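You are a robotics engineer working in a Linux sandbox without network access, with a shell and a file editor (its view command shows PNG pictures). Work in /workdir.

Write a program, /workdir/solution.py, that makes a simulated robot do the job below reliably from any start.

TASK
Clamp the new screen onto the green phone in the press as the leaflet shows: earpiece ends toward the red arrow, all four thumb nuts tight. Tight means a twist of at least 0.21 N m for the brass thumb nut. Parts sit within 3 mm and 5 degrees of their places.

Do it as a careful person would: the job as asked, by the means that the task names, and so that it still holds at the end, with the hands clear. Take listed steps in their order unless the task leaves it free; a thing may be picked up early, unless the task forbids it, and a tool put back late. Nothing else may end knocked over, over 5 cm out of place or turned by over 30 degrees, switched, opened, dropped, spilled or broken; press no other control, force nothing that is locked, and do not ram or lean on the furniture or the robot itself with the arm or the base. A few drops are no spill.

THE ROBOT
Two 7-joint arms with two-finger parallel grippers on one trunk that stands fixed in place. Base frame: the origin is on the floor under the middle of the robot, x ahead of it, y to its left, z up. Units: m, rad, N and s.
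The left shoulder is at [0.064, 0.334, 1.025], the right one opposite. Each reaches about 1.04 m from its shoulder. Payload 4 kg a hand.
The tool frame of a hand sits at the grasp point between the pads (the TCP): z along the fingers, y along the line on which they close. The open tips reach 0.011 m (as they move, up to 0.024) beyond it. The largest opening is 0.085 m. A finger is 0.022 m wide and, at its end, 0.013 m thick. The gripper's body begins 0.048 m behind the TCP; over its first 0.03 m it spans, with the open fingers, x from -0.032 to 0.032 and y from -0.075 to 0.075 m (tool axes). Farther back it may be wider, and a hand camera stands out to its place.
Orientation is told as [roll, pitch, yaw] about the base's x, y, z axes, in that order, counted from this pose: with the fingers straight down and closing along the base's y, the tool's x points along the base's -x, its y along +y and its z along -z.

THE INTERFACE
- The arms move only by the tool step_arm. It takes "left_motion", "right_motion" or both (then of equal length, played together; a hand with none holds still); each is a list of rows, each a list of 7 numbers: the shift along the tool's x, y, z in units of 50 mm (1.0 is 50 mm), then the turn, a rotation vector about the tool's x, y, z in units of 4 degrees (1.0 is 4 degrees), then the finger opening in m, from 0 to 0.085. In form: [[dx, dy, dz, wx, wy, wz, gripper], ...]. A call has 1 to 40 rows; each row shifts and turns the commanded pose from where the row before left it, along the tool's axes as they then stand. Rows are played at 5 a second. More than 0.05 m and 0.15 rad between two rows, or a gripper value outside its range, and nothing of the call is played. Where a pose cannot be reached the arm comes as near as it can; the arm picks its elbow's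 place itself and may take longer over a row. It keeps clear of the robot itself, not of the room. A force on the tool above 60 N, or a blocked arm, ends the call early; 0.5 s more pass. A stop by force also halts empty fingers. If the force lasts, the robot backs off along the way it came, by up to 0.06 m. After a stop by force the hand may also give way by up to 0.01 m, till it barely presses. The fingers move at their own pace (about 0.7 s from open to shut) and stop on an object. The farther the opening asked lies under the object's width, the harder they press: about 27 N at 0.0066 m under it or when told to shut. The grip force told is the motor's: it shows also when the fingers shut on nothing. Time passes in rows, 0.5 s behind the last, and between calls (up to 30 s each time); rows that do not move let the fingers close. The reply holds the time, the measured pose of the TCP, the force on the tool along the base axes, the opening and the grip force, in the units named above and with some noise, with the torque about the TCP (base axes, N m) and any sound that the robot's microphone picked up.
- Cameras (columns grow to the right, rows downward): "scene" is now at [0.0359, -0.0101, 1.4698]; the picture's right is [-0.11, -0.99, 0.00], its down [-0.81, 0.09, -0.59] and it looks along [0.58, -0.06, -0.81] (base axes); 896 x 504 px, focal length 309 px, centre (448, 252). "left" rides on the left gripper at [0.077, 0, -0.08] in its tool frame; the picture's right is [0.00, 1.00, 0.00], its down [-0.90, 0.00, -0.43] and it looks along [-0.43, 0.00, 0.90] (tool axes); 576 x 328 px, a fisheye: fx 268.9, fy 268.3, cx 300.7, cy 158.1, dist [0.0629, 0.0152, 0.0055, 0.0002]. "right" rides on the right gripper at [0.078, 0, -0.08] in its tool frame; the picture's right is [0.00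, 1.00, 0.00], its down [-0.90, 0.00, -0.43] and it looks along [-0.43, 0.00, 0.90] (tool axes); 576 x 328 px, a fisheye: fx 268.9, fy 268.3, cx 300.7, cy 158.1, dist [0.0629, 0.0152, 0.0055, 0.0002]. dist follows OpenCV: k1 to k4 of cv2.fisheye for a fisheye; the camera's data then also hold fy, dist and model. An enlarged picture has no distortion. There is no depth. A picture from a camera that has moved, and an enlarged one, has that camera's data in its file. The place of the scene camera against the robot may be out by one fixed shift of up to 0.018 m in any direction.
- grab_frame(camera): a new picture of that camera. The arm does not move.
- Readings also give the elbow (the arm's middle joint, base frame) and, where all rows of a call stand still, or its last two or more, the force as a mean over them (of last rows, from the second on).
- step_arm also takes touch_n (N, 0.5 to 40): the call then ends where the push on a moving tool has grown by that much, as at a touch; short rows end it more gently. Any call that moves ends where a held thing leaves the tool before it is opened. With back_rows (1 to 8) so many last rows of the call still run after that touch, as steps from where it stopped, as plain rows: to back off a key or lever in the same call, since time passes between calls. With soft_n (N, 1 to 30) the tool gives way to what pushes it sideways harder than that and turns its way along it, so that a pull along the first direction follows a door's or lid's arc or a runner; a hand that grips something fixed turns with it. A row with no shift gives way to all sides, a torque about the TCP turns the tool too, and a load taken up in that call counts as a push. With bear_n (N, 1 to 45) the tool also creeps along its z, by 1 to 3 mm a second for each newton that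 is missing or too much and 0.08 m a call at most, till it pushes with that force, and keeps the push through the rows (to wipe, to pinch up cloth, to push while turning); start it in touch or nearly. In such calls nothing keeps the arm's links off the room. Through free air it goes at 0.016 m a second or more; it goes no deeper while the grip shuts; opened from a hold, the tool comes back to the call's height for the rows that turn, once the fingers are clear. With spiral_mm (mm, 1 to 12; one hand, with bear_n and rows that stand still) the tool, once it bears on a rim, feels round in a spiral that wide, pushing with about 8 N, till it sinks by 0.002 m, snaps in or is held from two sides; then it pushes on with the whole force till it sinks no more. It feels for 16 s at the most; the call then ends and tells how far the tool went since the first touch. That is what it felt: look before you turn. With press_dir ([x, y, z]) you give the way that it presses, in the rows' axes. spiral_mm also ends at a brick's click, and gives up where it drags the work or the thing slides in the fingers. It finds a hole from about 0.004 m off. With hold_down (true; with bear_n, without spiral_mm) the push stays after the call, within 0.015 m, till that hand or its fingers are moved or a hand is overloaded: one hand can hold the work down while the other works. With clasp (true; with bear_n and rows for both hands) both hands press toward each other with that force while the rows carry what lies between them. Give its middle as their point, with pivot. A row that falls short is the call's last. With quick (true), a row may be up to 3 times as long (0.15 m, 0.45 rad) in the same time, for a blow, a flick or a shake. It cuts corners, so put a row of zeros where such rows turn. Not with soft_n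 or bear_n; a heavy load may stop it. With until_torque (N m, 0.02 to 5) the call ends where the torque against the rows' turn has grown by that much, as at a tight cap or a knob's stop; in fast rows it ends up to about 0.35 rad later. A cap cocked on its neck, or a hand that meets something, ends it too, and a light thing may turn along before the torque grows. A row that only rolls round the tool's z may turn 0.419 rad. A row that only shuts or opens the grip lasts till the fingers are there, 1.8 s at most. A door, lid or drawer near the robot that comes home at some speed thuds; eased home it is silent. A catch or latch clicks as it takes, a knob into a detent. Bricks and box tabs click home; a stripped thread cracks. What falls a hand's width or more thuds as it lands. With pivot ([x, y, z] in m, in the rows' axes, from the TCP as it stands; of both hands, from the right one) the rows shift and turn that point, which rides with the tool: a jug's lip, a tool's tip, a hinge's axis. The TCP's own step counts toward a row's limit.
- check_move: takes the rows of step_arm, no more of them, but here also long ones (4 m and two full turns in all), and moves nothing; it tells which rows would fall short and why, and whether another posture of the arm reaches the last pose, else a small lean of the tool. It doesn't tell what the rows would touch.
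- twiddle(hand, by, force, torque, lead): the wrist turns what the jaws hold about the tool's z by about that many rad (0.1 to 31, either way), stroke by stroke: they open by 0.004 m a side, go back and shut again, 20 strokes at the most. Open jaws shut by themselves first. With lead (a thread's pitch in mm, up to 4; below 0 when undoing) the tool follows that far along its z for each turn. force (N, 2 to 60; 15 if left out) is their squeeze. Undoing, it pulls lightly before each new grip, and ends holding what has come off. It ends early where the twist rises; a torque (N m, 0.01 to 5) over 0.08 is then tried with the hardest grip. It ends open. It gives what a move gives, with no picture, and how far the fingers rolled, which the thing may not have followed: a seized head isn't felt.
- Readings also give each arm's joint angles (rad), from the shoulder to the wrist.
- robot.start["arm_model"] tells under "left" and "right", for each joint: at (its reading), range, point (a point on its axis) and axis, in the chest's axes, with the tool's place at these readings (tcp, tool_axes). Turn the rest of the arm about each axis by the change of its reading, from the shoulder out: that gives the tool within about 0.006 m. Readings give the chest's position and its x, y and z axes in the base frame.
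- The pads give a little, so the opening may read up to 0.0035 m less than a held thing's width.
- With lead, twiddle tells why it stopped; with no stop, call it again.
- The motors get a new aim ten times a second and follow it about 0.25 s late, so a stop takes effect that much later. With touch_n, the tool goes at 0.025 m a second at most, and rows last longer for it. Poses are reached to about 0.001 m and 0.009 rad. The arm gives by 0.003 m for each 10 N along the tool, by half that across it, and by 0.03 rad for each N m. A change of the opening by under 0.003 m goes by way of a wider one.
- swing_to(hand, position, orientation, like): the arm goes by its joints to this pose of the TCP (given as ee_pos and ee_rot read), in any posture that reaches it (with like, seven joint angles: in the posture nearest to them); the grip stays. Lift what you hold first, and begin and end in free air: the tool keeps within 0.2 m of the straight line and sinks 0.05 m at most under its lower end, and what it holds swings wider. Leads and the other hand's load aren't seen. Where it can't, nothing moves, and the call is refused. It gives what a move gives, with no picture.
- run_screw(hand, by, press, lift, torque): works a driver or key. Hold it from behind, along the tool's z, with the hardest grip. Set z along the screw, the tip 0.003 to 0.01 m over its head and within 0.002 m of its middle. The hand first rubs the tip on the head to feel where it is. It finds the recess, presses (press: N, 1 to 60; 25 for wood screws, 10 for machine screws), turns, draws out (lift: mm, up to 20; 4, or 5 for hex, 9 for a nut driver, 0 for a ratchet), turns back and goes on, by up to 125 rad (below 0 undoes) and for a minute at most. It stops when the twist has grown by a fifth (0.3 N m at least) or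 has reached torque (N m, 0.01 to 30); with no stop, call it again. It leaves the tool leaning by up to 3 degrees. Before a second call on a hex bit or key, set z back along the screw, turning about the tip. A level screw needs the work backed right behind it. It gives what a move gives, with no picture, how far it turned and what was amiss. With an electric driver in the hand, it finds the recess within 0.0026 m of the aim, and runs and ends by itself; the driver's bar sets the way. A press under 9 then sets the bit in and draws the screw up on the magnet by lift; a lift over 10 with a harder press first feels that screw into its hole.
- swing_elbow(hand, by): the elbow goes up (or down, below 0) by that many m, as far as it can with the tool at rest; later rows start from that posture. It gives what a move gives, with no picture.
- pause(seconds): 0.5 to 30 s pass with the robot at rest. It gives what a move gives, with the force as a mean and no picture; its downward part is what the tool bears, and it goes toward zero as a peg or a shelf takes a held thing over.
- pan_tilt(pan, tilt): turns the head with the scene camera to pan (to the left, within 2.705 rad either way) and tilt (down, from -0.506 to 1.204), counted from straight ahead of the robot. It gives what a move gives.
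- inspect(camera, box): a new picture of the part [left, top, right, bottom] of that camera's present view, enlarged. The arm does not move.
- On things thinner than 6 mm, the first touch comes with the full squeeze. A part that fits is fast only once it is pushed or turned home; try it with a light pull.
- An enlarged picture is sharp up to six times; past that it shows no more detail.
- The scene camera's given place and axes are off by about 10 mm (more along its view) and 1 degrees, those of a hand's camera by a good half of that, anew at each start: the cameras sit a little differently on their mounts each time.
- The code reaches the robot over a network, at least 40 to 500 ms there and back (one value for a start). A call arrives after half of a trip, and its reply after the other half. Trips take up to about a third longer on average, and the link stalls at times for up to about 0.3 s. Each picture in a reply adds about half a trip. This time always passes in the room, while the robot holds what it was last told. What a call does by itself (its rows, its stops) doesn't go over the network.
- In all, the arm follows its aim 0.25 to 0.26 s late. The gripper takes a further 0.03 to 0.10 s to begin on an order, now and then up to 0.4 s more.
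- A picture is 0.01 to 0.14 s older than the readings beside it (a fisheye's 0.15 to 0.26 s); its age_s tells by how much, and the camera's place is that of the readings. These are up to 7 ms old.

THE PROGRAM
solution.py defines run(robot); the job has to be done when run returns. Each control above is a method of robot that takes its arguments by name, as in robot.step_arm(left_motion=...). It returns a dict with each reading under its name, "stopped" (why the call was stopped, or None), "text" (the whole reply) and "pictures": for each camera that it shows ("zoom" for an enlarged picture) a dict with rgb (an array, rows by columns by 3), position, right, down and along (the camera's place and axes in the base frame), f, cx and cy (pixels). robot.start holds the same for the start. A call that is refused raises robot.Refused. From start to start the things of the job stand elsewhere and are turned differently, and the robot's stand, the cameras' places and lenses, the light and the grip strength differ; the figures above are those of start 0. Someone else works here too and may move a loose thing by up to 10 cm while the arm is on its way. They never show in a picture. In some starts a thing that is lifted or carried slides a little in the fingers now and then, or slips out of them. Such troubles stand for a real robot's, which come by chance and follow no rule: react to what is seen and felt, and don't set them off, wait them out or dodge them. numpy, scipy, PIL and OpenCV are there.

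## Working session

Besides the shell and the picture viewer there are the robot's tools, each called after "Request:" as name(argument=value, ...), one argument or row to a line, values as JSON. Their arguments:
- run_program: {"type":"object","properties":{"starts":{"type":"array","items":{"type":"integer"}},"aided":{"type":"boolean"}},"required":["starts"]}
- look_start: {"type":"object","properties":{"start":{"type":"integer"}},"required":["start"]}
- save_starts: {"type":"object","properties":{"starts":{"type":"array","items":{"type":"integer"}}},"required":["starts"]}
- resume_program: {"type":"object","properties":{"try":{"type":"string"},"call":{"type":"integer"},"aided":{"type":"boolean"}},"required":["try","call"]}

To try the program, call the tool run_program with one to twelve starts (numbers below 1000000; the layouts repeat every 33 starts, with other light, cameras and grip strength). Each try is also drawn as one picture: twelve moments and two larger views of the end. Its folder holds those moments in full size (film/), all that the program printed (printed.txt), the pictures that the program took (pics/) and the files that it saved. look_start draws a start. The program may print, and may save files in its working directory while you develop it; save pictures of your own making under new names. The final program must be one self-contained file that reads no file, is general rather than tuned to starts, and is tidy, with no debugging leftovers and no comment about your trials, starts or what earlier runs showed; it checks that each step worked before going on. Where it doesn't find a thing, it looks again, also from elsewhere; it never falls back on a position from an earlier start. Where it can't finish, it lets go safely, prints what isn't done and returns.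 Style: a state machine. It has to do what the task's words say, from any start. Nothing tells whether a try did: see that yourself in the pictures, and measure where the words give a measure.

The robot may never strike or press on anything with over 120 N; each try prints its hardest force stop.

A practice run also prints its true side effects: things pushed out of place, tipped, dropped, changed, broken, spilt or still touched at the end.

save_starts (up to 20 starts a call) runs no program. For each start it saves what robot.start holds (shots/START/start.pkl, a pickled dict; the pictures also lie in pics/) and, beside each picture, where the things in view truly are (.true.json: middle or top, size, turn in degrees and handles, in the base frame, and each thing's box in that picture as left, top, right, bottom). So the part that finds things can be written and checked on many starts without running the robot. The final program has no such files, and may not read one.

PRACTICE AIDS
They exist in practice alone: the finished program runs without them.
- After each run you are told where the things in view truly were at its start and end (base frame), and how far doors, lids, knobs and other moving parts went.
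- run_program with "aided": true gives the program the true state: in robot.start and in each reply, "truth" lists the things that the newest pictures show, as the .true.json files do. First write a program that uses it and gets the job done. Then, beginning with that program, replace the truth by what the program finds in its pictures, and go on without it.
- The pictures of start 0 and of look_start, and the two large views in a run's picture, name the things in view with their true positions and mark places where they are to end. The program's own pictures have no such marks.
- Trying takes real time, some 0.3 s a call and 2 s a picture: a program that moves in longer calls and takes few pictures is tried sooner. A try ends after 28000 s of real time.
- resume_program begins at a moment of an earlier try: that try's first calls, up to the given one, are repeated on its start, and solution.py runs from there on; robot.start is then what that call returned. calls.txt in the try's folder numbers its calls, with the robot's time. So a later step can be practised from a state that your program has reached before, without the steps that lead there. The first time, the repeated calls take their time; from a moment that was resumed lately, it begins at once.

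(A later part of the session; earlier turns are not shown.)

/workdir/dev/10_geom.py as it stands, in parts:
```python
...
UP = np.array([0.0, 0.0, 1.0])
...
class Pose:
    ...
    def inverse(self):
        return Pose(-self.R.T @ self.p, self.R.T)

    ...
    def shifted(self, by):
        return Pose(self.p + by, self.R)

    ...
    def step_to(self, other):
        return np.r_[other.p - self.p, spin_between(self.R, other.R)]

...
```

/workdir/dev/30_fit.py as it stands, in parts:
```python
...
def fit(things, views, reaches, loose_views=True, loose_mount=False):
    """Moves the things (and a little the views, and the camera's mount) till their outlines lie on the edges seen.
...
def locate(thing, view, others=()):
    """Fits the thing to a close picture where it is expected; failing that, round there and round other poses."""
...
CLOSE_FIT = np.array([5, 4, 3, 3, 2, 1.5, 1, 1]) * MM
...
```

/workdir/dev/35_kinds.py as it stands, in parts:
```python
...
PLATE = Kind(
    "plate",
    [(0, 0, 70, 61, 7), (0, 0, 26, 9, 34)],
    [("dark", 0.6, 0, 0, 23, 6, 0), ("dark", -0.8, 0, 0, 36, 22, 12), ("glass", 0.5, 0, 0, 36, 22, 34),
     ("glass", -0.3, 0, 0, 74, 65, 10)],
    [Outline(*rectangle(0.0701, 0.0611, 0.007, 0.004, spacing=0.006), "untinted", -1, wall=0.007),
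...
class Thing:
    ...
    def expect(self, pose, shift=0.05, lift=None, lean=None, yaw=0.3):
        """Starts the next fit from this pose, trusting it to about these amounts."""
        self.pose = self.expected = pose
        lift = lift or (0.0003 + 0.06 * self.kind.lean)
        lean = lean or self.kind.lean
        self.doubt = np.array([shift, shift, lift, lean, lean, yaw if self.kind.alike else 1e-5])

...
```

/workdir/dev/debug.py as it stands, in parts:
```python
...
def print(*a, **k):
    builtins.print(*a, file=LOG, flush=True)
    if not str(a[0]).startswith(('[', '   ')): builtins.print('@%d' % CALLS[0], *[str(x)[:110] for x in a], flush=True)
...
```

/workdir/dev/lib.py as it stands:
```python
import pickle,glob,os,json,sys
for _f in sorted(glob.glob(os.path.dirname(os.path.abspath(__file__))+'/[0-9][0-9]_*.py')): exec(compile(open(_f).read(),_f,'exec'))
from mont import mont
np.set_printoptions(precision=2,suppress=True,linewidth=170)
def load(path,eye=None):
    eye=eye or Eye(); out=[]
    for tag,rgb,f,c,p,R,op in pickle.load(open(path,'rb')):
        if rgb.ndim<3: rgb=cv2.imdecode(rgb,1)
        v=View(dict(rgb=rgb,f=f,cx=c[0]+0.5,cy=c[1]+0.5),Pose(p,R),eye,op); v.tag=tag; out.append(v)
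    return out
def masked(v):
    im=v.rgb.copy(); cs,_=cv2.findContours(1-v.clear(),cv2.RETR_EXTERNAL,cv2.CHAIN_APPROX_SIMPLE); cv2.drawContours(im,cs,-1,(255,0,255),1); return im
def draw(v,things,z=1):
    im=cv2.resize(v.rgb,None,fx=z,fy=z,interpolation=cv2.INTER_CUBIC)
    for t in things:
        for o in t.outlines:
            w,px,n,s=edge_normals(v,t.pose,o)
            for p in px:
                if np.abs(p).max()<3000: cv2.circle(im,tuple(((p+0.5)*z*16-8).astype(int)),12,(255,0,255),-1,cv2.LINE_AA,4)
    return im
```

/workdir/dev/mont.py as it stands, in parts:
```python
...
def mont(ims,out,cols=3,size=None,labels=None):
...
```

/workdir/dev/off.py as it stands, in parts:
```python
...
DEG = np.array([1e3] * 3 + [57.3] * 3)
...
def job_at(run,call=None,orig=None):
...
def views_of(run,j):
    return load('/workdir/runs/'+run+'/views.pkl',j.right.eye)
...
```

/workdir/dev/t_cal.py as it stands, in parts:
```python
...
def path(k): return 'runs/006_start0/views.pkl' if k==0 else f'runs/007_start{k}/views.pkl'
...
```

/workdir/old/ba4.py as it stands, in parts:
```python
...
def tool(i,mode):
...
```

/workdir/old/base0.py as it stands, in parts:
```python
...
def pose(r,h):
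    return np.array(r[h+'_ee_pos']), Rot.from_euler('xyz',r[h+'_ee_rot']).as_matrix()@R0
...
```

Request:
run_program(
  starts=[0,1,3,5,6,7,8,10,11,18],
  aided=true,
)

```text
start 0: the program ran to its end; ended at 464 s after 187 calls; force stops 0; side effects: none; picture: runs/022_start0/film.png
truly, at the start (base frame, m): orange rubber pad middle [0.515, 0.048, 0.753], turned -89.0 degrees; screenless green phone middle [0.465, -0.073, 0.755], turned -120.0 degrees; white-edged new screen middle [0.696, -0.161, 0.748], turned -180.0 degrees; orange rubber pad middle [0.701, 0.096, 0.75], turned 95.0 degrees; clear press plate middle [0.605, -0.386, 0.757], turned -99.0 degrees; brass thumb nut middle [0.755, -0.209, 0.747], turned 131.0 degrees; brass thumb nut middle [0.469, -0.42, 0.747], turned 179.0 degrees; brass thumb nut middle [0.468, -0.203, 0.747], turned 161.0 degrees; brass thumb nut middle [0.466, -0.346, 0.747], turned 31.0 degrees; flip phone middle [0.5, 0.245, 0.748], turned -86.0 degrees; travel charger middle [0.619, 0.244, 0.748], turned -96.0 degrees
truly, at the end (base frame, m): orange rubber pad middle [0.58, -0.165, 0.754], turned -90.0 degrees; screenless green phone middle [0.581, -0.165, 0.761], turned -90.0 degrees; white-edged new screen middle [0.581, -0.165, 0.765], turned -90.0 degrees; orange rubber pad middle [0.581, -0.165, 0.769], turned 90.0 degrees; clear press plate middle [0.58, -0.165, 0.789], turned -90.0 degrees; brass thumb nut middle [0.755, -0.209, 0.747], turned 131.0 degrees; brass thumb nut middle [0.469, -0.42, 0.747], turned 179.0 degrees; brass thumb nut middle [0.468, -0.203, 0.747], turned 161.0 degrees; brass thumb nut middle [0.466, -0.346, 0.747], turned 31.0 degrees; mailer right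 front ear middle [0.461, 0.43, 0.741], turned to -0.0 degrees (shut 90.0, open 0.0); flip phone middle [0.5, 0.245, 0.748], turned -86.0 degrees; mailer right inner wall middle [0.545, 0.359, 0.741], turned to 0.0 degrees (shut 90.0, open 0.0); mailer right wall top middle [0.545, 0.39, 0.741], turned to 0.0 degrees (shut 90.0, open 0.0); mailer right outer wall middle [0.545, 0.423, 0.741], turned to -0.0 degrees (shut 90.0, open 0.0); mailer front wall middle [0.46, 0.545, 0.741], turned to 0.0 degrees (shut 90.0, open 0.0); mailer middle [0.545, 0.545, 0.741], turned -90.0 degrees
truly, parts that move: mailer right front ear turns from 90 (shut) to 0 (open) degrees: -0 at the start, -0 to -0 on the way, -0 at the end; mailer right inner wall turns from 90 (shut) to 0 (open) degrees: 0 at the start, 0 to 0 on the way, 0 at the end; mailer right wall top turns from 90 (shut) to 0 (open) degrees: 0 at the start, 0 to 0 on the way, 0 at the end; mailer right outer wall turns from 90 (shut) to 0 (open) degrees: -0 at the start, -0 to -0 on the way, -0 at the end; mailer front wall turns from 90 (shut) to 0 (open) degrees: 0 at the start, 0 to 0 on the way, 0 at the end; mailer right back ear turns from 90 (shut) to 0 (open) degrees: 0 at the start, 0 to 0 on the way, 0 at the end; mailer right lid wing turns from 90 (shut) to 0 (open) degrees: 0 at the start, 0 to 0 on the way, 0 at the end
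@69 take: the screen is not between the fingers
@121 take: the pad is not between the fingers
@138 take: the pad is not between the fingers
@187 Not done: a nut is not in place, a nut is not in place, a nut is not in place, a nut is not in place

start 1: the program ran to its end; ended at 402 s after 143 calls; force stops 0; side effects: none; picture: runs/022_start1/film.png
truly, at the start (base frame, m): orange rubber pad middle [0.522, -0.012, 0.753], turned 103.0 degrees; screenless green phone middle [0.46, -0.205, 0.753], turned 152.0 degrees; white-edged new screen middle [0.74, -0.121, 0.743], turned 2.0 degrees; orange rubber pad middle [0.787, 0.11, 0.744], turned -98.0 degrees; clear press plate middle [0.683, -0.313, 0.757], turned -104.0 degrees; brass thumb nut middle [0.508, -0.309, 0.747], turned -21.0 degrees; brass thumb nut middle [0.55, -0.414, 0.747], turned 58.0 degrees; brass thumb nut middle [0.564, -0.269, 0.747], turned 90.0 degrees; brass thumb nut middle [0.634, -0.432, 0.747], turned -11.0 degrees; flip phone middle [0.5, 0.245, 0.748], turned -86.0 degrees; travel charger middle [0.619, 0.244, 0.748], turned -96.0 degrees; earphones middle [0.715, 0.245, 0.748], turned -87.0 degrees; mailer right inner wall middle [0.545, 0.358, 0.741], turned to 0.0 degrees (shut 90.0, open 0.0); mailer right wall top middle [0.545, 0.39, 0.741], turned to 0.0 degrees (shut 90.0, open 0.0)
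truly, at the end (base frame, m): orange rubber pad middle [0.58, -0.165, 0.754], turned 90.0 degrees; screenless green phone middle [0.58, -0.165, 0.761], turned -90.0 degrees; white-edged new screen middle [0.579, -0.165, 0.765], turned -90.0 degrees; orange rubber pad middle [0.58, -0.165, 0.769], turned -90.0 degrees; clear press plate middle [0.58, -0.165, 0.789], turned -90.0 degrees; brass thumb nut middle [0.508, -0.309, 0.747], turned -21.0 degrees; brass thumb nut middle [0.55, -0.414, 0.747], turned 58.0 degrees; brass thumb nut middle [0.564, -0.269, 0.747], turned 90.0 degrees; brass thumb nut middle [0.634, -0.432, 0.747], turned -11.0 degrees; mailer right front ear middle [0.461, 0.43, 0.741], turned to -0.0 degrees (shut 90.0, open 0.0); flip phone middle [0.5, 0.245, 0.748], turned -86.0 degrees; mailer right inner wall middle [0.545, 0.358, 0.741], turned to 0.0 degrees (shut 90.0, open 0.0); mailer right wall top middle [0.545, 0.39, 0.741], turned to 0.0 degrees (shut 90.0, open 0.0); mailer right outer wall middle [0.545, 0.422, 0.741], turned to -0.0 degrees (shut 90.0, open 0.0); mailer front wall middle [0.46, 0.545, 0.741], turned to 0.0 degrees (shut 90.0, open 0.0); mailer middle [0.545, 0.545, 0.741], turned -90.0 degrees
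truly, parts that move: mailer right inner wall turns from 90 (shut) to 0 (open) degrees: 0 at the start, 0 to 0 on the way, 0 at the end; mailer right wall top turns from 90 (shut) to 0 (open) degrees: 0 at the start, 0 to 0 on the way, 0 at the end; mailer right front ear turns from 90 (shut) to 0 (open) degrees: -0 at the start, -0 to -0 on the way, -0 at the end; mailer right outer wall turns from 90 (shut) to 0 (open) degrees: -0 at the start, -0 to -0 on the way, -0 at the end; mailer front wall turns from 90 (shut) to 0 (open) degrees: 0 at the start, 0 to 0 on the way, 0 at the end; mailer right back ear turns from 90 (shut) to 0 (open) degrees: 0 at the start, 0 to 0 on the way, 0 at the end; mailer right lid wing turns from 90 (shut) to 0 (open) degrees: 0 at the start, 0 to 0 on the way, 0 at the end
@143 Not done: a nut is not in place, a nut is not in place, a nut is not in place, a nut is not in place

start 3: the program ran to its end; ended at 341 s after 123 calls; force stops 0; side effects: none; picture: runs/022_start3/film.png
truly, at the start (base frame, m): orange rubber pad middle [0.449, 0.048, 0.752], turned 44.0 degrees; screenless green phone middle [0.461, -0.081, 0.755], turned -90.0 degrees; white-edged new screen middle [0.677, -0.135, 0.748], turned -167.0 degrees; orange rubber pad middle [0.618, 0.036, 0.751], turned 39.0 degrees; clear press plate middle [0.636, -0.442, 0.757], turned -177.0 degrees; brass thumb nut middle [0.494, -0.434, 0.747], turned 119.0 degrees; brass thumb nut middle [0.384, -0.161, 0.747], turned 91.0 degrees; brass thumb nut middle [0.4, -0.243, 0.747], turned -9.0 degrees; brass thumb nut middle [0.503, -0.517, 0.747], turned -69.0 degrees; flip phone middle [0.45, 0.195, 0.748], turned -86.0 degrees
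truly, at the end (base frame, m): orange rubber pad middle [0.531, -0.215, 0.769], turned 90.0 degrees; screenless green phone middle [0.53, -0.215, 0.761], turned -90.0 degrees; white-edged new screen middle [0.529, -0.215, 0.765], turned -90.0 degrees; orange rubber pad middle [0.53, -0.215, 0.754], turned 90.0 degrees; clear press plate middle [0.531, -0.215, 0.789], turned 90.0 degrees; brass thumb nut middle [0.494, -0.434, 0.747], turned 119.0 degrees; brass thumb nut middle [0.384, -0.161, 0.747], turned 91.0 degrees; brass thumb nut middle [0.4, -0.243, 0.747], turned -9.0 degrees; brass thumb nut middle [0.503, -0.517, 0.747], turned -69.0 degrees; mailer right front ear middle [0.411, 0.38, 0.741], turned to -0.0 degrees (shut 90.0, open 0.0); mailer front wall middle [0.41, 0.495, 0.741], turned to 0.0 degrees (shut 90.0, open 0.0); mailer right outer wall middle [0.495, 0.373, 0.741], turned to -0.0 degrees (shut 90.0, open 0.0); mailer right wall top middle [0.495, 0.34, 0.741], turned to 0.0 degrees (shut 90.0, open 0.0); mailer right inner wall middle [0.495, 0.309, 0.741], turned to 0.0 degrees (shut 90.0, open 0.0); flip phone middle [0.45, 0.195, 0.748], turned -86.0 degrees; mailer middle [0.495, 0.495, 0.741], turned -90.0 degrees
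truly, parts that move: mailer right front ear turns from 90 (shut) to 0 (open) degrees: -0 at the start, -0 to -0 on the way, -0 at the end; mailer front wall turns from 90 (shut) to 0 (open) degrees: 0 at the start, 0 to 0 on the way, 0 at the end; mailer right outer wall turns from 90 (shut) to 0 (open) degrees: -0 at the start, -0 to -0 on the way, -0 at the end; mailer right wall top turns from 90 (shut) to 0 (open) degrees: 0 at the start, 0 to 0 on the way, 0 at the end; mailer right inner wall turns from 90 (shut) to 0 (open) degrees: 0 at the start, 0 to 0 on the way, 0 at the end
@123 Not done: a nut is not in place, a nut is not in place, a nut is not in place, a nut is not in place

start 5: the program ran to its end; ended at 886 s after 389 calls; force stops 0; side effects: none; picture: runs/022_start5/film.png
truly, at the start (base frame, m): orange rubber pad middle [0.503, 0.131, 0.745], turned -165.0 degrees; screenless green phone middle [0.569, -0.067, 0.756], turned 101.0 degrees; white-edged new screen middle [0.668, -0.048, 0.753], turned -147.0 degrees; orange rubber pad middle [0.656, 0.139, 0.744], turned 115.0 degrees; clear press plate middle [0.688, -0.355, 0.757], turned 162.0 degrees; brass thumb nut middle [0.696, -0.155, 0.747], turned -1.0 degrees; brass thumb nut middle [0.552, -0.293, 0.747], turned 54.0 degrees; brass thumb nut middle [0.755, -0.099, 0.747], turned -89.0 degrees; brass thumb nut middle [0.499, -0.391, 0.747], turned -121.0 degrees; flip phone middle [0.5, 0.245, 0.748], turned -86.0 degrees; travel charger middle [0.619, 0.244, 0.748], turned -96.0 degrees; earphones middle [0.715, 0.245, 0.748], turned -87.0 degrees
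truly, at the end (base frame, m): orange rubber pad middle [0.58, -0.164, 0.754], turned -90.0 degrees; screenless green phone middle [0.58, -0.165, 0.761], turned -90.0 degrees; white-edged new screen middle [0.58, -0.164, 0.765], turned -90.0 degrees; orange rubber pad middle [0.58, -0.165, 0.769], turned 90.0 degrees; clear press plate middle [0.58, -0.166, 0.789], turned 90.0 degrees; brass thumb nut middle [0.696, -0.155, 0.747], turned -1.0 degrees; brass thumb nut middle [0.552, -0.293, 0.747], turned 54.0 degrees; brass thumb nut middle [0.755, -0.099, 0.747], turned -89.0 degrees; brass thumb nut middle [0.499, -0.391, 0.747], turned -121.0 degrees; mailer right front ear middle [0.461, 0.43, 0.741], turned to -0.0 degrees (shut 90.0, open 0.0); flip phone middle [0.5, 0.245, 0.748], turned -86.0 degrees; mailer right inner wall middle [0.545, 0.358, 0.741], turned to 0.0 degrees (shut 90.0, open 0.0); mailer right wall top middle [0.545, 0.39, 0.741], turned to 0.0 degrees (shut 90.0, open 0.0); mailer right outer wall middle [0.545, 0.422, 0.741], turned to -0.0 degrees (shut 90.0, open 0.0); mailer front wall middle [0.46, 0.545, 0.741], turned to 0.0 degrees (shut 90.0, open 0.0); mailer middle [0.545, 0.545, 0.741], turned -90.0 degrees
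truly, parts that move: mailer right front ear turns from 90 (shut) to 0 (open) degrees: -0 at the start, -0 to -0 on the way, -0 at the end; mailer right inner wall turns from 90 (shut) to 0 (open) degrees: 0 at the start, 0 to 0 on the way, 0 at the end; mailer right wall top turns from 90 (shut) to 0 (open) degrees: 0 at the start, 0 to 0 on the way, 0 at the end; mailer right outer wall turns from 90 (shut) to 0 (open) degrees: -0 at the start, -0 to -0 on the way, -0 at the end; mailer front wall turns from 90 (shut) to 0 (open) degrees: 0 at the start, 0 to 0 on the way, 0 at the end; mailer right back ear turns from 90 (shut) to 0 (open) degrees: 0 at the start, 0 to 0 on the way, 0 at the end
@128 lower: the plate will not go in
@173 lower: the plate will not go in
@218 lower: the plate will not go in
@263 lower: the plate will not go in
@308 lower: the plate will not go in
@353 lower: the plate will not go in
@389 Not done: a nut is not in place, a nut is not in place, a nut is not in place, a nut is not in place

start 6: the program ran to its end; ended at 658 s after 163 calls; force stops 0; side effects: none; picture: runs/022_start6/film.png
truly, at the start (base frame, m): orange rubber pad middle [0.568, -0.189, 0.754], turned -168.0 degrees; screenless green phone middle [0.493, -0.381, 0.744], turned -51.0 degrees; white-edged new screen middle [0.733, -0.122, 0.747], turned -172.0 degrees; orange rubber pad middle [0.602, 0.086, 0.748], turned 50.0 degrees; clear press plate middle [0.693, -0.402, 0.757], turned -4.0 degrees; brass thumb nut middle [0.439, -0.493, 0.747], turned 30.0 degrees; brass thumb nut middle [0.749, -0.285, 0.747], turned 13.0 degrees; brass thumb nut middle [0.443, -0.21, 0.747], turned -97.0 degrees; brass thumb nut middle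 [0.529, -0.484, 0.747], turned 93.0 degrees; flip phone middle [0.5, 0.195, 0.748], turned -86.0 degrees; travel charger middle [0.619, 0.194, 0.748], turned -96.0 degrees
truly, at the end (base frame, m): orange rubber pad middle [0.579, -0.214, 0.754], turned -90.0 degrees; screenless green phone middle [0.579, -0.214, 0.761], turned -90.0 degrees; white-edged new screen middle [0.727, -0.082, 0.747], turned -175.0 degrees; orange rubber pad middle [0.602, 0.086, 0.748], turned 50.0 degrees; clear press plate middle [0.693, -0.402, 0.757], turned -4.0 degrees; brass thumb nut middle [0.439, -0.493, 0.747], turned 30.0 degrees; brass thumb nut middle [0.749, -0.285, 0.747], turned 13.0 degrees; brass thumb nut middle [0.443, -0.21, 0.747], turned -97.0 degrees; brass thumb nut middle [0.529, -0.484, 0.747], turned 93.0 degrees; mailer right front ear middle [0.461, 0.38, 0.741], turned to -0.0 degrees (shut 90.0, open 0.0); mailer front wall middle [0.46, 0.495, 0.741], turned to 0.0 degrees (shut 90.0, open 0.0); mailer right outer wall middle [0.545, 0.372, 0.741], turned to -0.0 degrees (shut 90.0, open 0.0); mailer right wall top middle [0.545, 0.34, 0.741], turned to 0.0 degrees (shut 90.0, open 0.0); mailer right inner wall middle [0.545, 0.308, 0.741], turned to 0.0 degrees (shut 90.0, open 0.0); flip phone middle [0.5, 0.195, 0.748], turned -86.0 degrees; mailer middle [0.545, 0.495, 0.741], turned -90.0 degrees
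truly, parts that move: mailer right front ear turns from 90 (shut) to 0 (open) degrees: -0 at the start, -0 to -0 on the way, -0 at the end; mailer front wall turns from 90 (shut) to 0 (open) degrees: 0 at the start, 0 to 0 on the way, 0 at the end; mailer right outer wall turns from 90 (shut) to 0 (open) degrees: -0 at the start, -0 to -0 on the way, -0 at the end; mailer right wall top turns from 90 (shut) to 0 (open) degrees: 0 at the start, 0 to 0 on the way, 0 at the end; mailer right inner wall turns from 90 (shut) to 0 (open) degrees: 0 at the start, 0 to 0 on the way, 0 at the end
@69 check: the screen is not where it should be
@84 check: the screen is not where it should be
@99 choose: no way to take the screen
@163 Not done: a screen is not in place, a pad is not in place, a plate is not in place, a nut is not in place, a n

start 7: the program ran to its end; ended at 378 s after 153 calls; force stops 0; side effects: none; picture: runs/022_start7/film.png
truly, at the start (base frame, m): orange rubber pad middle [0.501, 0.104, 0.75], turned -53.0 degrees; screenless green phone middle [0.547, -0.06, 0.756], turned -165.0 degrees; white-edged new screen middle [0.718, -0.18, 0.748], turned 48.0 degrees; orange rubber pad middle [0.719, 0.125, 0.745], turned 25.0 degrees; clear press plate middle [0.69, -0.386, 0.757], turned -85.0 degrees; brass thumb nut middle [0.451, -0.342, 0.747], turned 169.0 degrees; brass thumb nut middle [0.457, -0.229, 0.747], turned 42.0 degrees; brass thumb nut middle [0.629, -0.281, 0.747], turned -160.0 degrees; brass thumb nut middle [0.539, -0.353, 0.747], turned 129.0 degrees; flip phone middle [0.5, 0.245, 0.748], turned -86.0 degrees; travel charger middle [0.619, 0.244, 0.748], turned -96.0 degrees; earphones middle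 [0.715, 0.245, 0.748], turned -87.0 degrees; mailer right inner wall middle [0.545, 0.359, 0.741], turned to 0.0 degrees (shut 90.0, open 0.0); mailer right wall top middle [0.545, 0.39, 0.741], turned to 0.0 degrees (shut 90.0, open 0.0); mailer right outer wall middle [0.545, 0.423, 0.741], turned to -0.0 degrees (shut 90.0, open 0.0)
truly, at the end (base frame, m): orange rubber pad middle [0.58, -0.164, 0.754], turned -90.0 degrees; screenless green phone middle [0.581, -0.164, 0.761], turned -90.0 degrees; white-edged new screen middle [0.58, -0.165, 0.765], turned -90.0 degrees; orange rubber pad middle [0.58, -0.164, 0.769], turned 90.0 degrees; clear press plate middle [0.581, -0.165, 0.789], turned -90.0 degrees; brass thumb nut middle [0.451, -0.342, 0.747], turned 169.0 degrees; brass thumb nut middle [0.457, -0.229, 0.747], turned 42.0 degrees; brass thumb nut middle [0.629, -0.281, 0.747], turned -160.0 degrees; brass thumb nut middle [0.539, -0.353, 0.747], turned 129.0 degrees; mailer right front ear middle [0.461, 0.43, 0.741], turned to -0.0 degrees (shut 90.0, open 0.0); flip phone middle [0.5, 0.245, 0.748], turned -86.0 degrees; mailer right inner wall middle [0.545, 0.359, 0.741], turned to 0.0 degrees (shut 90.0, open 0.0); mailer right wall top middle [0.545, 0.39, 0.741], turned to 0.0 degrees (shut 90.0, open 0.0); mailer right outer wall middle [0.545, 0.423, 0.741], turned to -0.0 degrees (shut 90.0, open 0.0); mailer front wall middle [0.46, 0.545, 0.741], turned to 0.0 degrees (shut 90.0, open 0.0); mailer middle [0.545, 0.545, 0.741], turned -90.0 degrees
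truly, parts that move: mailer right inner wall turns from 90 (shut) to 0 (open) degrees: 0 at the start, 0 to 0 on the way, 0 at the end; mailer right wall top turns from 90 (shut) to 0 (open) degrees: 0 at the start, 0 to 0 on the way, 0 at the end; mailer right outer wall turns from 90 (shut) to 0 (open) degrees: -0 at the start, -0 to -0 on the way, -0 at the end; mailer right front ear turns from 90 (shut) to 0 (open) degrees: -0 at the start, -0 to -0 on the way, -0 at the end; mailer front wall turns from 90 (shut) to 0 (open) degrees: 0 at the start, 0 to 0 on the way, 0 at the end; mailer right lid wing turns from 90 (shut) to 0 (open) degrees: 0 at the start, 0 to 0 on the way, 0 at the end; mailer right back ear turns from 90 (shut) to 0 (open) degrees: 0 at the start, 0 to 0 on the way, 0 at the end
@153 Not done: a nut is not in place, a nut is not in place, a nut is not in place, a nut is not in place

start 8: the program ran to its end; ended at 407 s after 167 calls; force stops 0; side effects: none; picture: runs/022_start8/film.png
truly, at the start (base frame, m): orange rubber pad middle [0.483, 0.103, 0.749], turned 88.0 degrees; screenless green phone middle [0.715, -0.097, 0.752], turned -89.0 degrees; white-edged new screen middle [0.7, -0.006, 0.752], turned 100.0 degrees; orange rubber pad middle [0.687, 0.106, 0.75], turned -115.0 degrees; clear press plate middle [0.67, -0.333, 0.757], turned -119.0 degrees; brass thumb nut middle [0.518, -0.418, 0.747], turned 167.0 degrees; brass thumb nut middle [0.513, -0.324, 0.747], turned -76.0 degrees; brass thumb nut middle [0.467, -0.173, 0.747], turned -106.0 degrees; brass thumb nut middle [0.445, -0.393, 0.747], turned -87.0 degrees; flip phone middle [0.5, 0.245, 0.748], turned -86.0 degrees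; travel charger middle [0.619, 0.244, 0.748], turned -96.0 degrees; earphones middle [0.715, 0.245, 0.748], turned -87.0 degrees; mailer right inner wall middle [0.545, 0.358, 0.741], turned to 0.0 degrees (shut 90.0, open 0.0); mailer right wall top middle [0.545, 0.39, 0.741], turned to 0.0 degrees (shut 90.0, open 0.0); mailer right outer wall middle [0.545, 0.422, 0.741], turned to -0.0 degrees (shut 90.0, open 0.0); mailer right front ear middle [0.461, 0.43, 0.741], turned to -0.0 degrees (shut 90.0, open 0.0)
truly, at the end (base frame, m): orange rubber pad middle [0.581, -0.165, 0.754], turned 90.0 degrees; screenless green phone middle [0.58, -0.166, 0.761], turned -90.0 degrees; white-edged new screen middle [0.58, -0.166, 0.765], turned -90.0 degrees; orange rubber pad middle [0.58, -0.165, 0.769], turned -90.0 degrees; clear press plate middle [0.581, -0.165, 0.789], turned -90.0 degrees; brass thumb nut middle [0.518, -0.418, 0.747], turned 167.0 degrees; brass thumb nut middle [0.513, -0.324, 0.747], turned -76.0 degrees; brass thumb nut middle [0.467, -0.173, 0.747], turned -106.0 degrees; brass thumb nut middle [0.445, -0.393, 0.747], turned -87.0 degrees; mailer right front ear middle [0.461, 0.43, 0.741], turned to -0.0 degrees (shut 90.0, open 0.0); flip phone middle [0.5, 0.245, 0.748], turned -86.0 degrees; mailer right inner wall middle [0.545, 0.358, 0.741], turned to 0.0 degrees (shut 90.0, open 0.0); mailer right wall top middle [0.545, 0.39, 0.741], turned to 0.0 degrees (shut 90.0, open 0.0); mailer right outer wall middle [0.545, 0.422, 0.741], turned to -0.0 degrees (shut 90.0, open 0.0); mailer front wall middle [0.46, 0.545, 0.741], turned to 0.0 degrees (shut 90.0, open 0.0); mailer middle [0.545, 0.545, 0.741], turned -90.0 degrees
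truly, parts that move: mailer right inner wall turns from 90 (shut) to 0 (open) degrees: 0 at the start, 0 to 0 on the way, 0 at the end; mailer right wall top turns from 90 (shut) to 0 (open) degrees: 0 at the start, 0 to 0 on the way, 0 at the end; mailer right outer wall turns from 90 (shut) to 0 (open) degrees: -0 at the start, -0 to -0 on the way, -0 at the end; mailer right front ear turns from 90 (shut) to 0 (open) degrees: -0 at the start, -0 to -0 on the way, -0 at the end; mailer front wall turns from 90 (shut) to 0 (open) degrees: 0 at the start, 0 to 0 on the way, 0 at the end; mailer right back ear turns from 90 (shut) to 0 (open) degrees: 0 at the start, 0 to 0 on the way, 0 at the end
@114 take: the pad did not come up
@167 Not done: a nut is not in place, a nut is not in place, a nut is not in place, a nut is not in place

start 10: the program ran to its end; ended at 512 s after 195 calls; force stops 0; side effects: none; picture: runs/022_start10/film.png
truly, at the start (base frame, m): orange rubber pad middle [0.465, 0.09, 0.751], turned -90.0 degrees; screenless green phone middle [0.568, -0.058, 0.756], turned 17.0 degrees; white-edged new screen middle [0.73, -0.133, 0.747], turned -132.0 degrees; orange rubber pad middle [0.777, 0.121, 0.744], turned -96.0 degrees; clear press plate middle [0.661, -0.368, 0.757], turned 88.0 degrees; brass thumb nut middle [0.537, -0.311, 0.747], turned -77.0 degrees; brass thumb nut middle [0.452, -0.129, 0.747], turned -19.0 degrees; brass thumb nut middle [0.456, -0.207, 0.747], turned -163.0 degrees; brass thumb nut middle [0.752, -0.244, 0.747], turned -122.0 degrees; flip phone middle [0.5, 0.245, 0.748], turned -86.0 degrees; travel charger middle [0.619, 0.244, 0.748], turned -96.0 degrees; earphones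 middle [0.715, 0.245, 0.748], turned -87.0 degrees
truly, at the end (base frame, m): orange rubber pad middle [0.58, -0.165, 0.754], turned -90.0 degrees; screenless green phone middle [0.58, -0.165, 0.761], turned -90.0 degrees; white-edged new screen middle [0.58, -0.165, 0.765], turned -90.0 degrees; orange rubber pad middle [0.58, -0.165, 0.769], turned -90.0 degrees; clear press plate middle [0.581, -0.164, 0.789], turned 90.0 degrees; brass thumb nut middle [0.537, -0.311, 0.747], turned -77.0 degrees; brass thumb nut middle [0.452, -0.129, 0.747], turned -19.0 degrees; brass thumb nut middle [0.456, -0.207, 0.747], turned -163.0 degrees; brass thumb nut middle [0.752, -0.244, 0.747], turned -122.0 degrees; mailer right front ear middle [0.461, 0.43, 0.741], turned to -0.0 degrees (shut 90.0, open 0.0); flip phone middle [0.5, 0.245, 0.748], turned -86.0 degrees; mailer right inner wall middle [0.545, 0.358, 0.741], turned to 0.0 degrees (shut 90.0, open 0.0); mailer right wall top middle [0.545, 0.39, 0.741], turned to 0.0 degrees (shut 90.0, open 0.0); mailer right outer wall middle [0.545, 0.422, 0.741], turned to -0.0 degrees (shut 90.0, open 0.0); mailer front wall middle [0.46, 0.545, 0.741], turned to 0.0 degrees (shut 90.0, open 0.0); mailer middle [0.545, 0.545, 0.741], turned -90.0 degrees
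truly, parts that move: mailer right front ear turns from 90 (shut) to 0 (open) degrees: -0 at the start, -0 to -0 on the way, -0 at the end; mailer right inner wall turns from 90 (shut) to 0 (open) degrees: 0 at the start, 0 to 0 on the way, 0 at the end; mailer right wall top turns from 90 (shut) to 0 (open) degrees: 0 at the start, 0 to 0 on the way, 0 at the end; mailer right outer wall turns from 90 (shut) to 0 (open) degrees: -0 at the start, -0 to -0 on the way, -0 at the end; mailer front wall turns from 90 (shut) to 0 (open) degrees: 0 at the start, 0 to 0 on the way, 0 at the end; mailer right lid wing turns from 90 (shut) to 0 (open) degrees: 0 at the start, 0 to 0 on the way, 0 at the end; mailer right back ear turns from 90 (shut) to 0 (open) degrees: 0 at the start, 0 to 0 on the way, 0 at the end
@70 carry: stopped on the way: stopped (right hand): the held thing left the tool; the commanded pose is now the m
@102 take: the screen did not come up
@118 take: the screen did not come up
@195 Not done: a nut is not in place, a nut is not in place, a nut is not in place, a nut is not in place

start 11: the program ran to its end; ended at 235 s after 78 calls; force stops 0; side effects: none; picture: runs/022_start11/film.png
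truly, at the start (base frame, m): orange rubber pad middle [0.454, 0.011, 0.75], turned -166.0 degrees; screenless green phone middle [0.579, 0.165, 0.744], turned 90.0 degrees; white-edged new screen middle [0.564, -0.059, 0.75], turned -90.0 degrees; orange rubber pad middle [0.64, 0.032, 0.752], turned -117.0 degrees; clear press plate middle [0.484, -0.335, 0.757], turned -1.0 degrees; brass thumb nut middle [0.698, -0.392, 0.747], turned 168.0 degrees; brass thumb nut middle [0.382, -0.245, 0.747], turned -73.0 degrees; brass thumb nut middle [0.614, -0.272, 0.747], turned -135.0 degrees; brass thumb nut middle [0.416, -0.194, 0.747], turned -119.0 degrees; travel charger middle [0.569, 0.244, 0.748], turned -96.0 degrees; flip phone middle [0.45, 0.245, 0.748], turned -86.0 degrees; earphones middle [0.665, 0.245, 0.748], turned -87.0 degrees
truly, at the end (base frame, m): orange rubber pad middle [0.53, -0.165, 0.754], turned -90.0 degrees; screenless green phone middle [0.53, -0.164, 0.761], turned -90.0 degrees; white-edged new screen middle [0.564, -0.059, 0.75], turned -90.0 degrees; orange rubber pad middle [0.64, 0.032, 0.752], turned -117.0 degrees; clear press plate middle [0.484, -0.335, 0.757], turned -1.0 degrees; brass thumb nut middle [0.698, -0.392, 0.747], turned 168.0 degrees; brass thumb nut middle [0.382, -0.245, 0.747], turned -73.0 degrees; brass thumb nut middle [0.614, -0.272, 0.747], turned -135.0 degrees; brass thumb nut middle [0.416, -0.194, 0.747], turned -119.0 degrees; mailer right front ear middle [0.411, 0.43, 0.741], turned to -0.0 degrees (shut 90.0, open 0.0); flip phone middle [0.45, 0.245, 0.748], turned -86.0 degrees; mailer right inner wall middle [0.495, 0.359, 0.741], turned to 0.0 degrees (shut 90.0, open 0.0); mailer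 right wall top middle [0.495, 0.39, 0.741], turned to 0.0 degrees (shut 90.0, open 0.0); mailer right outer wall middle [0.495, 0.423, 0.741], turned to -0.0 degrees (shut 90.0, open 0.0); mailer front wall middle [0.41, 0.545, 0.741], turned to 0.0 degrees (shut 90.0, open 0.0); travel charger middle [0.569, 0.244, 0.748], turned -96.0 degrees
truly, parts that move: mailer right front ear turns from 90 (shut) to 0 (open) degrees: -0 at the start, -0 to -0 on the way, -0 at the end; mailer right inner wall turns from 90 (shut) to 0 (open) degrees: 0 at the start, 0 to 0 on the way, 0 at the end; mailer right wall top turns from 90 (shut) to 0 (open) degrees: 0 at the start, 0 to 0 on the way, 0 at the end; mailer right outer wall turns from 90 (shut) to 0 (open) degrees: -0 at the start, -0 to -0 on the way, -0 at the end; mailer front wall turns from 90 (shut) to 0 (open) degrees: 0 at the start, 0 to 0 on the way, 0 at the end; mailer right back ear turns from 90 (shut) to 0 (open) degrees: 0 at the start, 0 to 0 on the way, 0 at the end
@64 choose: no way to take the screen
@65 survey: no clear way
@67 survey: no clear way
@68 survey: no clear way
@69 survey: no clear way
@70 survey: no clear way
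@71 survey: no clear way
@72 survey: no clear way
@73 survey: no clear way
@74 survey: no clear way
@75 survey: no clear way
@76 survey: no clear way
@77 survey: no clear way
@78 Not done: a screen is not in place, a pad is not in place, a plate is not in place, a nut is not in place, a n

start 18: the program ran to its end; ended at 743 s after 245 calls; force stops 0; side effects: none; picture: runs/022_start18/film.png
truly, at the start (base frame, m): orange rubber pad middle [0.56, -0.107, 0.745], turned -1.0 degrees; screenless green phone middle [0.499, -0.258, 0.744], turned 3.0 degrees; white-edged new screen middle [0.748, -0.199, 0.751], turned 2.0 degrees; orange rubber pad middle [0.791, -0.034, 0.745], turned 179.0 degrees; clear press plate middle [0.747, -0.478, 0.757], turned -12.0 degrees; brass thumb nut middle [0.61, -0.382, 0.747], turned -1.0 degrees; brass thumb nut middle [0.748, -0.31, 0.747], turned -58.0 degrees; brass thumb nut middle [0.53, -0.386, 0.747], turned 75.0 degrees; brass thumb nut middle [0.557, -0.436, 0.747], turned 6.0 degrees; flip phone middle [0.55, 0.145, 0.748], turned -86.0 degrees; travel charger middle [0.669, 0.144, 0.748], turned -96.0 degrees; earphones middle [0.765, 0.145, 0.748], turned -87.0 degrees; mailer right inner wall middle [0.595, 0.258, 0.741], turned to 0.0 degrees (shut 90.0, open 0.0)
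truly, at the end (base frame, m): orange rubber pad middle [0.63, -0.265, 0.754], turned -90.0 degrees; screenless green phone middle [0.63, -0.265, 0.761], turned -90.0 degrees; white-edged new screen middle [0.63, -0.265, 0.765], turned -90.0 degrees; orange rubber pad middle [0.63, -0.265, 0.769], turned -90.0 degrees; clear press plate middle [0.631, -0.265, 0.789], turned -90.0 degrees; brass thumb nut middle [0.61, -0.382, 0.747], turned -1.0 degrees; brass thumb nut middle [0.748, -0.31, 0.747], turned -58.0 degrees; brass thumb nut middle [0.53, -0.386, 0.747], turned 75.0 degrees; brass thumb nut middle [0.557, -0.436, 0.747], turned 6.0 degrees; mailer right front ear middle [0.511, 0.33, 0.741], turned to -0.0 degrees (shut 90.0, open 0.0); mailer front wall middle [0.51, 0.445, 0.741], turned to 0.0 degrees (shut 90.0, open 0.0); mailer right outer wall middle [0.595, 0.322, 0.741], turned to -0.0 degrees (shut 90.0, open 0.0); mailer left front ear middle [0.511, 0.56, 0.741], turned to -0.0 degrees (shut 90.0, open 0.0); mailer right wall top middle [0.595, 0.29, 0.741], turned to 0.0 degrees (shut 90.0, open 0.0); mailer middle [0.595, 0.445, 0.741], turned -90.0 degrees; mailer right inner wall middle [0.595, 0.258, 0.741], turned to 0.0 degrees (shut 90.0, open 0.0)
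truly, parts that move: mailer right inner wall turns from 90 (shut) to 0 (open) degrees: 0 at the start, 0 to 0 on the way, 0 at the end; mailer right front ear turns from 90 (shut) to 0 (open) degrees: -0 at the start, -0 to -0 on the way, -0 at the end; mailer front wall turns from 90 (shut) to 0 (open) degrees: 0 at the start, 0 to 0 on the way, 0 at the end; mailer right outer wall turns from 90 (shut) to 0 (open) degrees: -0 at the start, -0 to -0 on the way, -0 at the end; mailer left front ear turns from 90 (shut) to 0 (open) degrees: -0 at the start, -0 to -0 on the way, -0 at the end; mailer right wall top turns from 90 (shut) to 0 (open) degrees: 0 at the start, 0 to 0 on the way, 0 at the end; mailer right lid wing turns from 90 (shut) to 0 (open) degrees: 0 at the start, 0 to 0 on the way, 0 at the end; mailer right back ear turns from 90 (shut) to 0 (open) degrees: 0 at the start, 0 to 0 on the way, 0 at the end
@79 take: the screen is not between the fingers
@94 take: the screen is not between the fingers
@128 take: the pad is not between the fingers
@147 carry: stopped on the way: stopped (right hand): the held thing left the tool; the commanded pose is now the m
@173 carry: stopped on the way: None
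@245 Not done: a nut is not in place, a nut is not in place, a nut is not in place, a nut is not in place
```

```bash
cd /workdir; L(){ awk -F'[][ ]' -v a=$2 -v b=$3 '/^\[/{c=$2} c>=a && c<=b' runs/$1/log.txt | sed 's/  */ /g' | cut -c1-${4:-170}; }; L 022_start5 96 130 | head -20; echo; L 022_start5 355 389 | tail -12; ls runs/022_start11/*.pkl
cat > dev/L <<'EOF'
#!/bin/sh
awk -F'[][ ]' -v a=$2 -v b=$3 '/^\[/{c=$2} c>=a && c<=b' /workdir/runs/$1/log.txt | sed 's/  */ /g; s/\[ /[/g; s/ \]/]/g' | cut -c1-${4:-170}
EOF
chmod +x dev/L
```

```text
[98 276s] approach m0.93 [ 687.29 -354.17 756.42] tilt 0.2 | true [ 688. -355. 757.] tilt 0 yaw 162.0 r c0.1 y180 p0 r0.0 x0 z11.2 o30 goal [ 580.06 -164.94 771.7 ]
[103 287s] sight_load m0.91/0.90 off [ 106.95 -190.09 36.95 -0.51 0.25 72.47] slip [ 0.18 -0.1 -0.54 0.17 -0.31 -0.09]
[103 287s] take width 18.1 force 26
[105 293s] sight_load m0.95/0.79 off [ 0.17 0.06 35.97 0.19 -0.42 0.34] slip [ 0.13 0.23 -0.63 -0.16 0.01 -0.1 ]
[107 296s] sight_load m0.96/0.81 off [-0.11 0.16 19.54 0.08 0.12 -0.12] slip [ 0.17 0.2 -0.63 -0.12 0.05 -0.18]
[109 299s] sight_load m0.71/0.80 off [ 0.22 2.19 2.92 -0.2 -0.11 -0.02] slip [ 0.3 -1.81 -3. 0.24 0.29 -0.28]
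[111 302s] sight_load m0.91/0.81 off [ 0.36 -2. 18.07 0.12 0.25 -0.08] slip [ 0.28 -0.02 -0.42 0.24 0.13 -0.22]
[113 304s] sight_load m0.95/0.80 off [-0.69 0.28 19.8 0.35 0.44 -0.14] slip [ 0.16 0.09 -0.63 0.02 -0.07 -0.15]
[115 308s] sight_load m0.73/0.81 off [ 0.37 1.38 2.93 1.19 -0.12 -0.04] slip [ 0.23 -0.32 -2.9 -0.87 0.13 -0.23]
[117 311s] sight_load m0.93/0.83 off [ 0.18 -1.05 16.01 -0.33 0.56 -0.33] slip [-0.1 0.5 -0.95 -0.4 -0.5 0.01]
[119 313s] sight_load m0.94/0.82 off [ 0.16 0.22 18.48 -0.54 0.04 -0.12] slip [ 0.15 -0.02 -0.57 0.2 -0.07 -0.16]
[121 316s] sight_load m0.68/0.79 off [ 0.53 0.59 3.44 1.62 -0.06 -0.06] slip [ 0.21 -0.22 -3.46 -1.33 0.08 -0.21]
[123 320s] sight_load m0.90/0.82 off [ 0.69 -1.28 17.57 -1.57 0.19 -0.07] slip [ 0.15 0.21 -0.46 0.15 -0.19 -0.13]
[125 322s] sight_load m0.95/0.80 off [ 0.67 -0.77 19.82 -0.01 0.13 -0.15] slip [ 0.17 0.13 -0.63 0.04 -0.17 -0.12]
[127 325s] sight_load m0.71/0.80 off [-0.04 1.48 2.96 0.68 -0.11 -0.09] slip [ 0.29 -0.96 -2.78 -0.18 0.15 -0.23]
lower: the plate will not go in

[365 834s] choose plate r c0.1 y180 p0 r0.0 x0 z11.2 o30 goal [ 580.06 -164.94 771.7 ]
[368 846s] approach m0.94 [ 687.92 -354.91 756.46] tilt 0.3 | true [ 688. -355. 757.] tilt 0 yaw 163.0 r c0.1 y180 p0 r0.0 x0 z11.2 o30 goal [ 580.06 -164.94 771.7 ]
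[373 856s] sight_load m0.86/0.83 off [ 107.97 -189.79 36.89 -0.13 0.46 72.68] slip [-0.78 0.18 -0.45 0. 0.15 -0.14]
[373 856s] take width 18.1 force 27
[375 862s] sight_load m0.96/0.80 off [-0.16 0.31 36.12 -0.07 -0.31 -0.05] slip [-0.84 0.17 -0.59 -0.06 0.28 -0.15]
[377 865s] sight_load m0.96/0.81 off [-0.27 0.36 19.73 -0.1 0.39 -0.1 ] slip [-0.92 0.03 -0.67 0.05 0.2 -0.11]
[379 868s] sight_load m0.72/0.79 off [-0.08 1.53 3.46 0.39 -0.11 0.06] slip [-0.87 -1.21 -3.33 -0.54 0.22 -0.24]
[381 872s] sight_load m0.91/0.82 off [-0.04 -1.23 15.72 -0.17 0.1 0.02] slip [-0.92 0.32 -0.81 -0.4 0.11 -0.16]
[383 874s] sight_load m0.90/0.82 off [-0.22 0.29 18.97 -0.48 -0.02 -0.06] slip [-0.85 0.17 -0.5 -0.12 0.19 -0.19]
[385 877s] sight_load m0.79/0.80 off [ 0.02 -0.79 0.29 0.07 -0.11 0.05] slip [-0.84 0.25 -0.38 -0.12 0.23 -0.26]
[388] check off [ 0.05 -0.65 0.04 0.03 0.08 -0.08] m0.88 [ 580.14 -165.6 788.74] tilt 0.1 | true [ 580. -166. 789.] tilt 0 yaw 90.0
Not done: a nut is not in place, a nut is not in place, a nut is not in place, a nut is not in place
runs/022_start11/noway65.pkl
runs/022_start11/noway67.pkl
runs/022_start11/noway68.pkl
runs/022_start11/noway69.pkl
runs/022_start11/noway70.pkl
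runs/022_start11/noway71.pkl
runs/022_start11/noway72.pkl
runs/022_start11/noway73.pkl
runs/022_start11/noway74.pkl
runs/022_start11/noway75.pkl
runs/022_start11/noway76.pkl
runs/022_start11/noway77.pkl
runs/022_start11/snaps.pkl
runs/022_start11/start.pkl
runs/022_start11/views.pkl
```

```bash
cd /workdir/dev; cat > /tmp/a.py <<'EOF'
import sys; sys.path.insert(0,'/workdir/dev')
from off import *
run='022_start5'
j=job_at(run,95); V={int(v.tag.split()[0]):v for v in views_of(run,j)}
pl=[t for t in j.bench.loose if t.kind is PLATE][0]
v=V[103]; pl.expect(pl.pose.shifted(0.068*UP),shift=0.005,lift=0.003,lean=0.05); locate(pl,v); print(pl.match); ih=v.tool.inverse()@pl.pose
v=V[109]; pl.pose=v.tool@ih; a=draw(v,[pl],2)
pl.expect(pl.pose,shift=0.005,lift=0.003,lean=0.05); fit([pl],[v],CLOSE_FIT,loose_views=False); print(pl.match,pl.expected.step_to(pl.pose)*DEG); b=draw(v,[pl],2)
pl.expect(v.tool@ih,shift=0.005,lift=0.003,lean=0.05); fit([pl],[v],CLOSE_FIT[5:],loose_views=False); print(pl.match,pl.expected.step_to(pl.pose)*DEG)
h,w=a.shape[:2]
mont([a[h//5:3*h//4,w//7:6*w//7],b[h//5:3*h//4,w//7:6*w//7]],'/tmp/o.png',2,800)
EOF
python3 /tmp/a.py
```

```text
0.9024390243902439
0.6951219512195121 [ 0.24  1.71  2.46 -0.1  -0.63  0.17]
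0.8414634146341463 [ 0.18  0.05  0.12 -0.09 -0.11  0.08]
```

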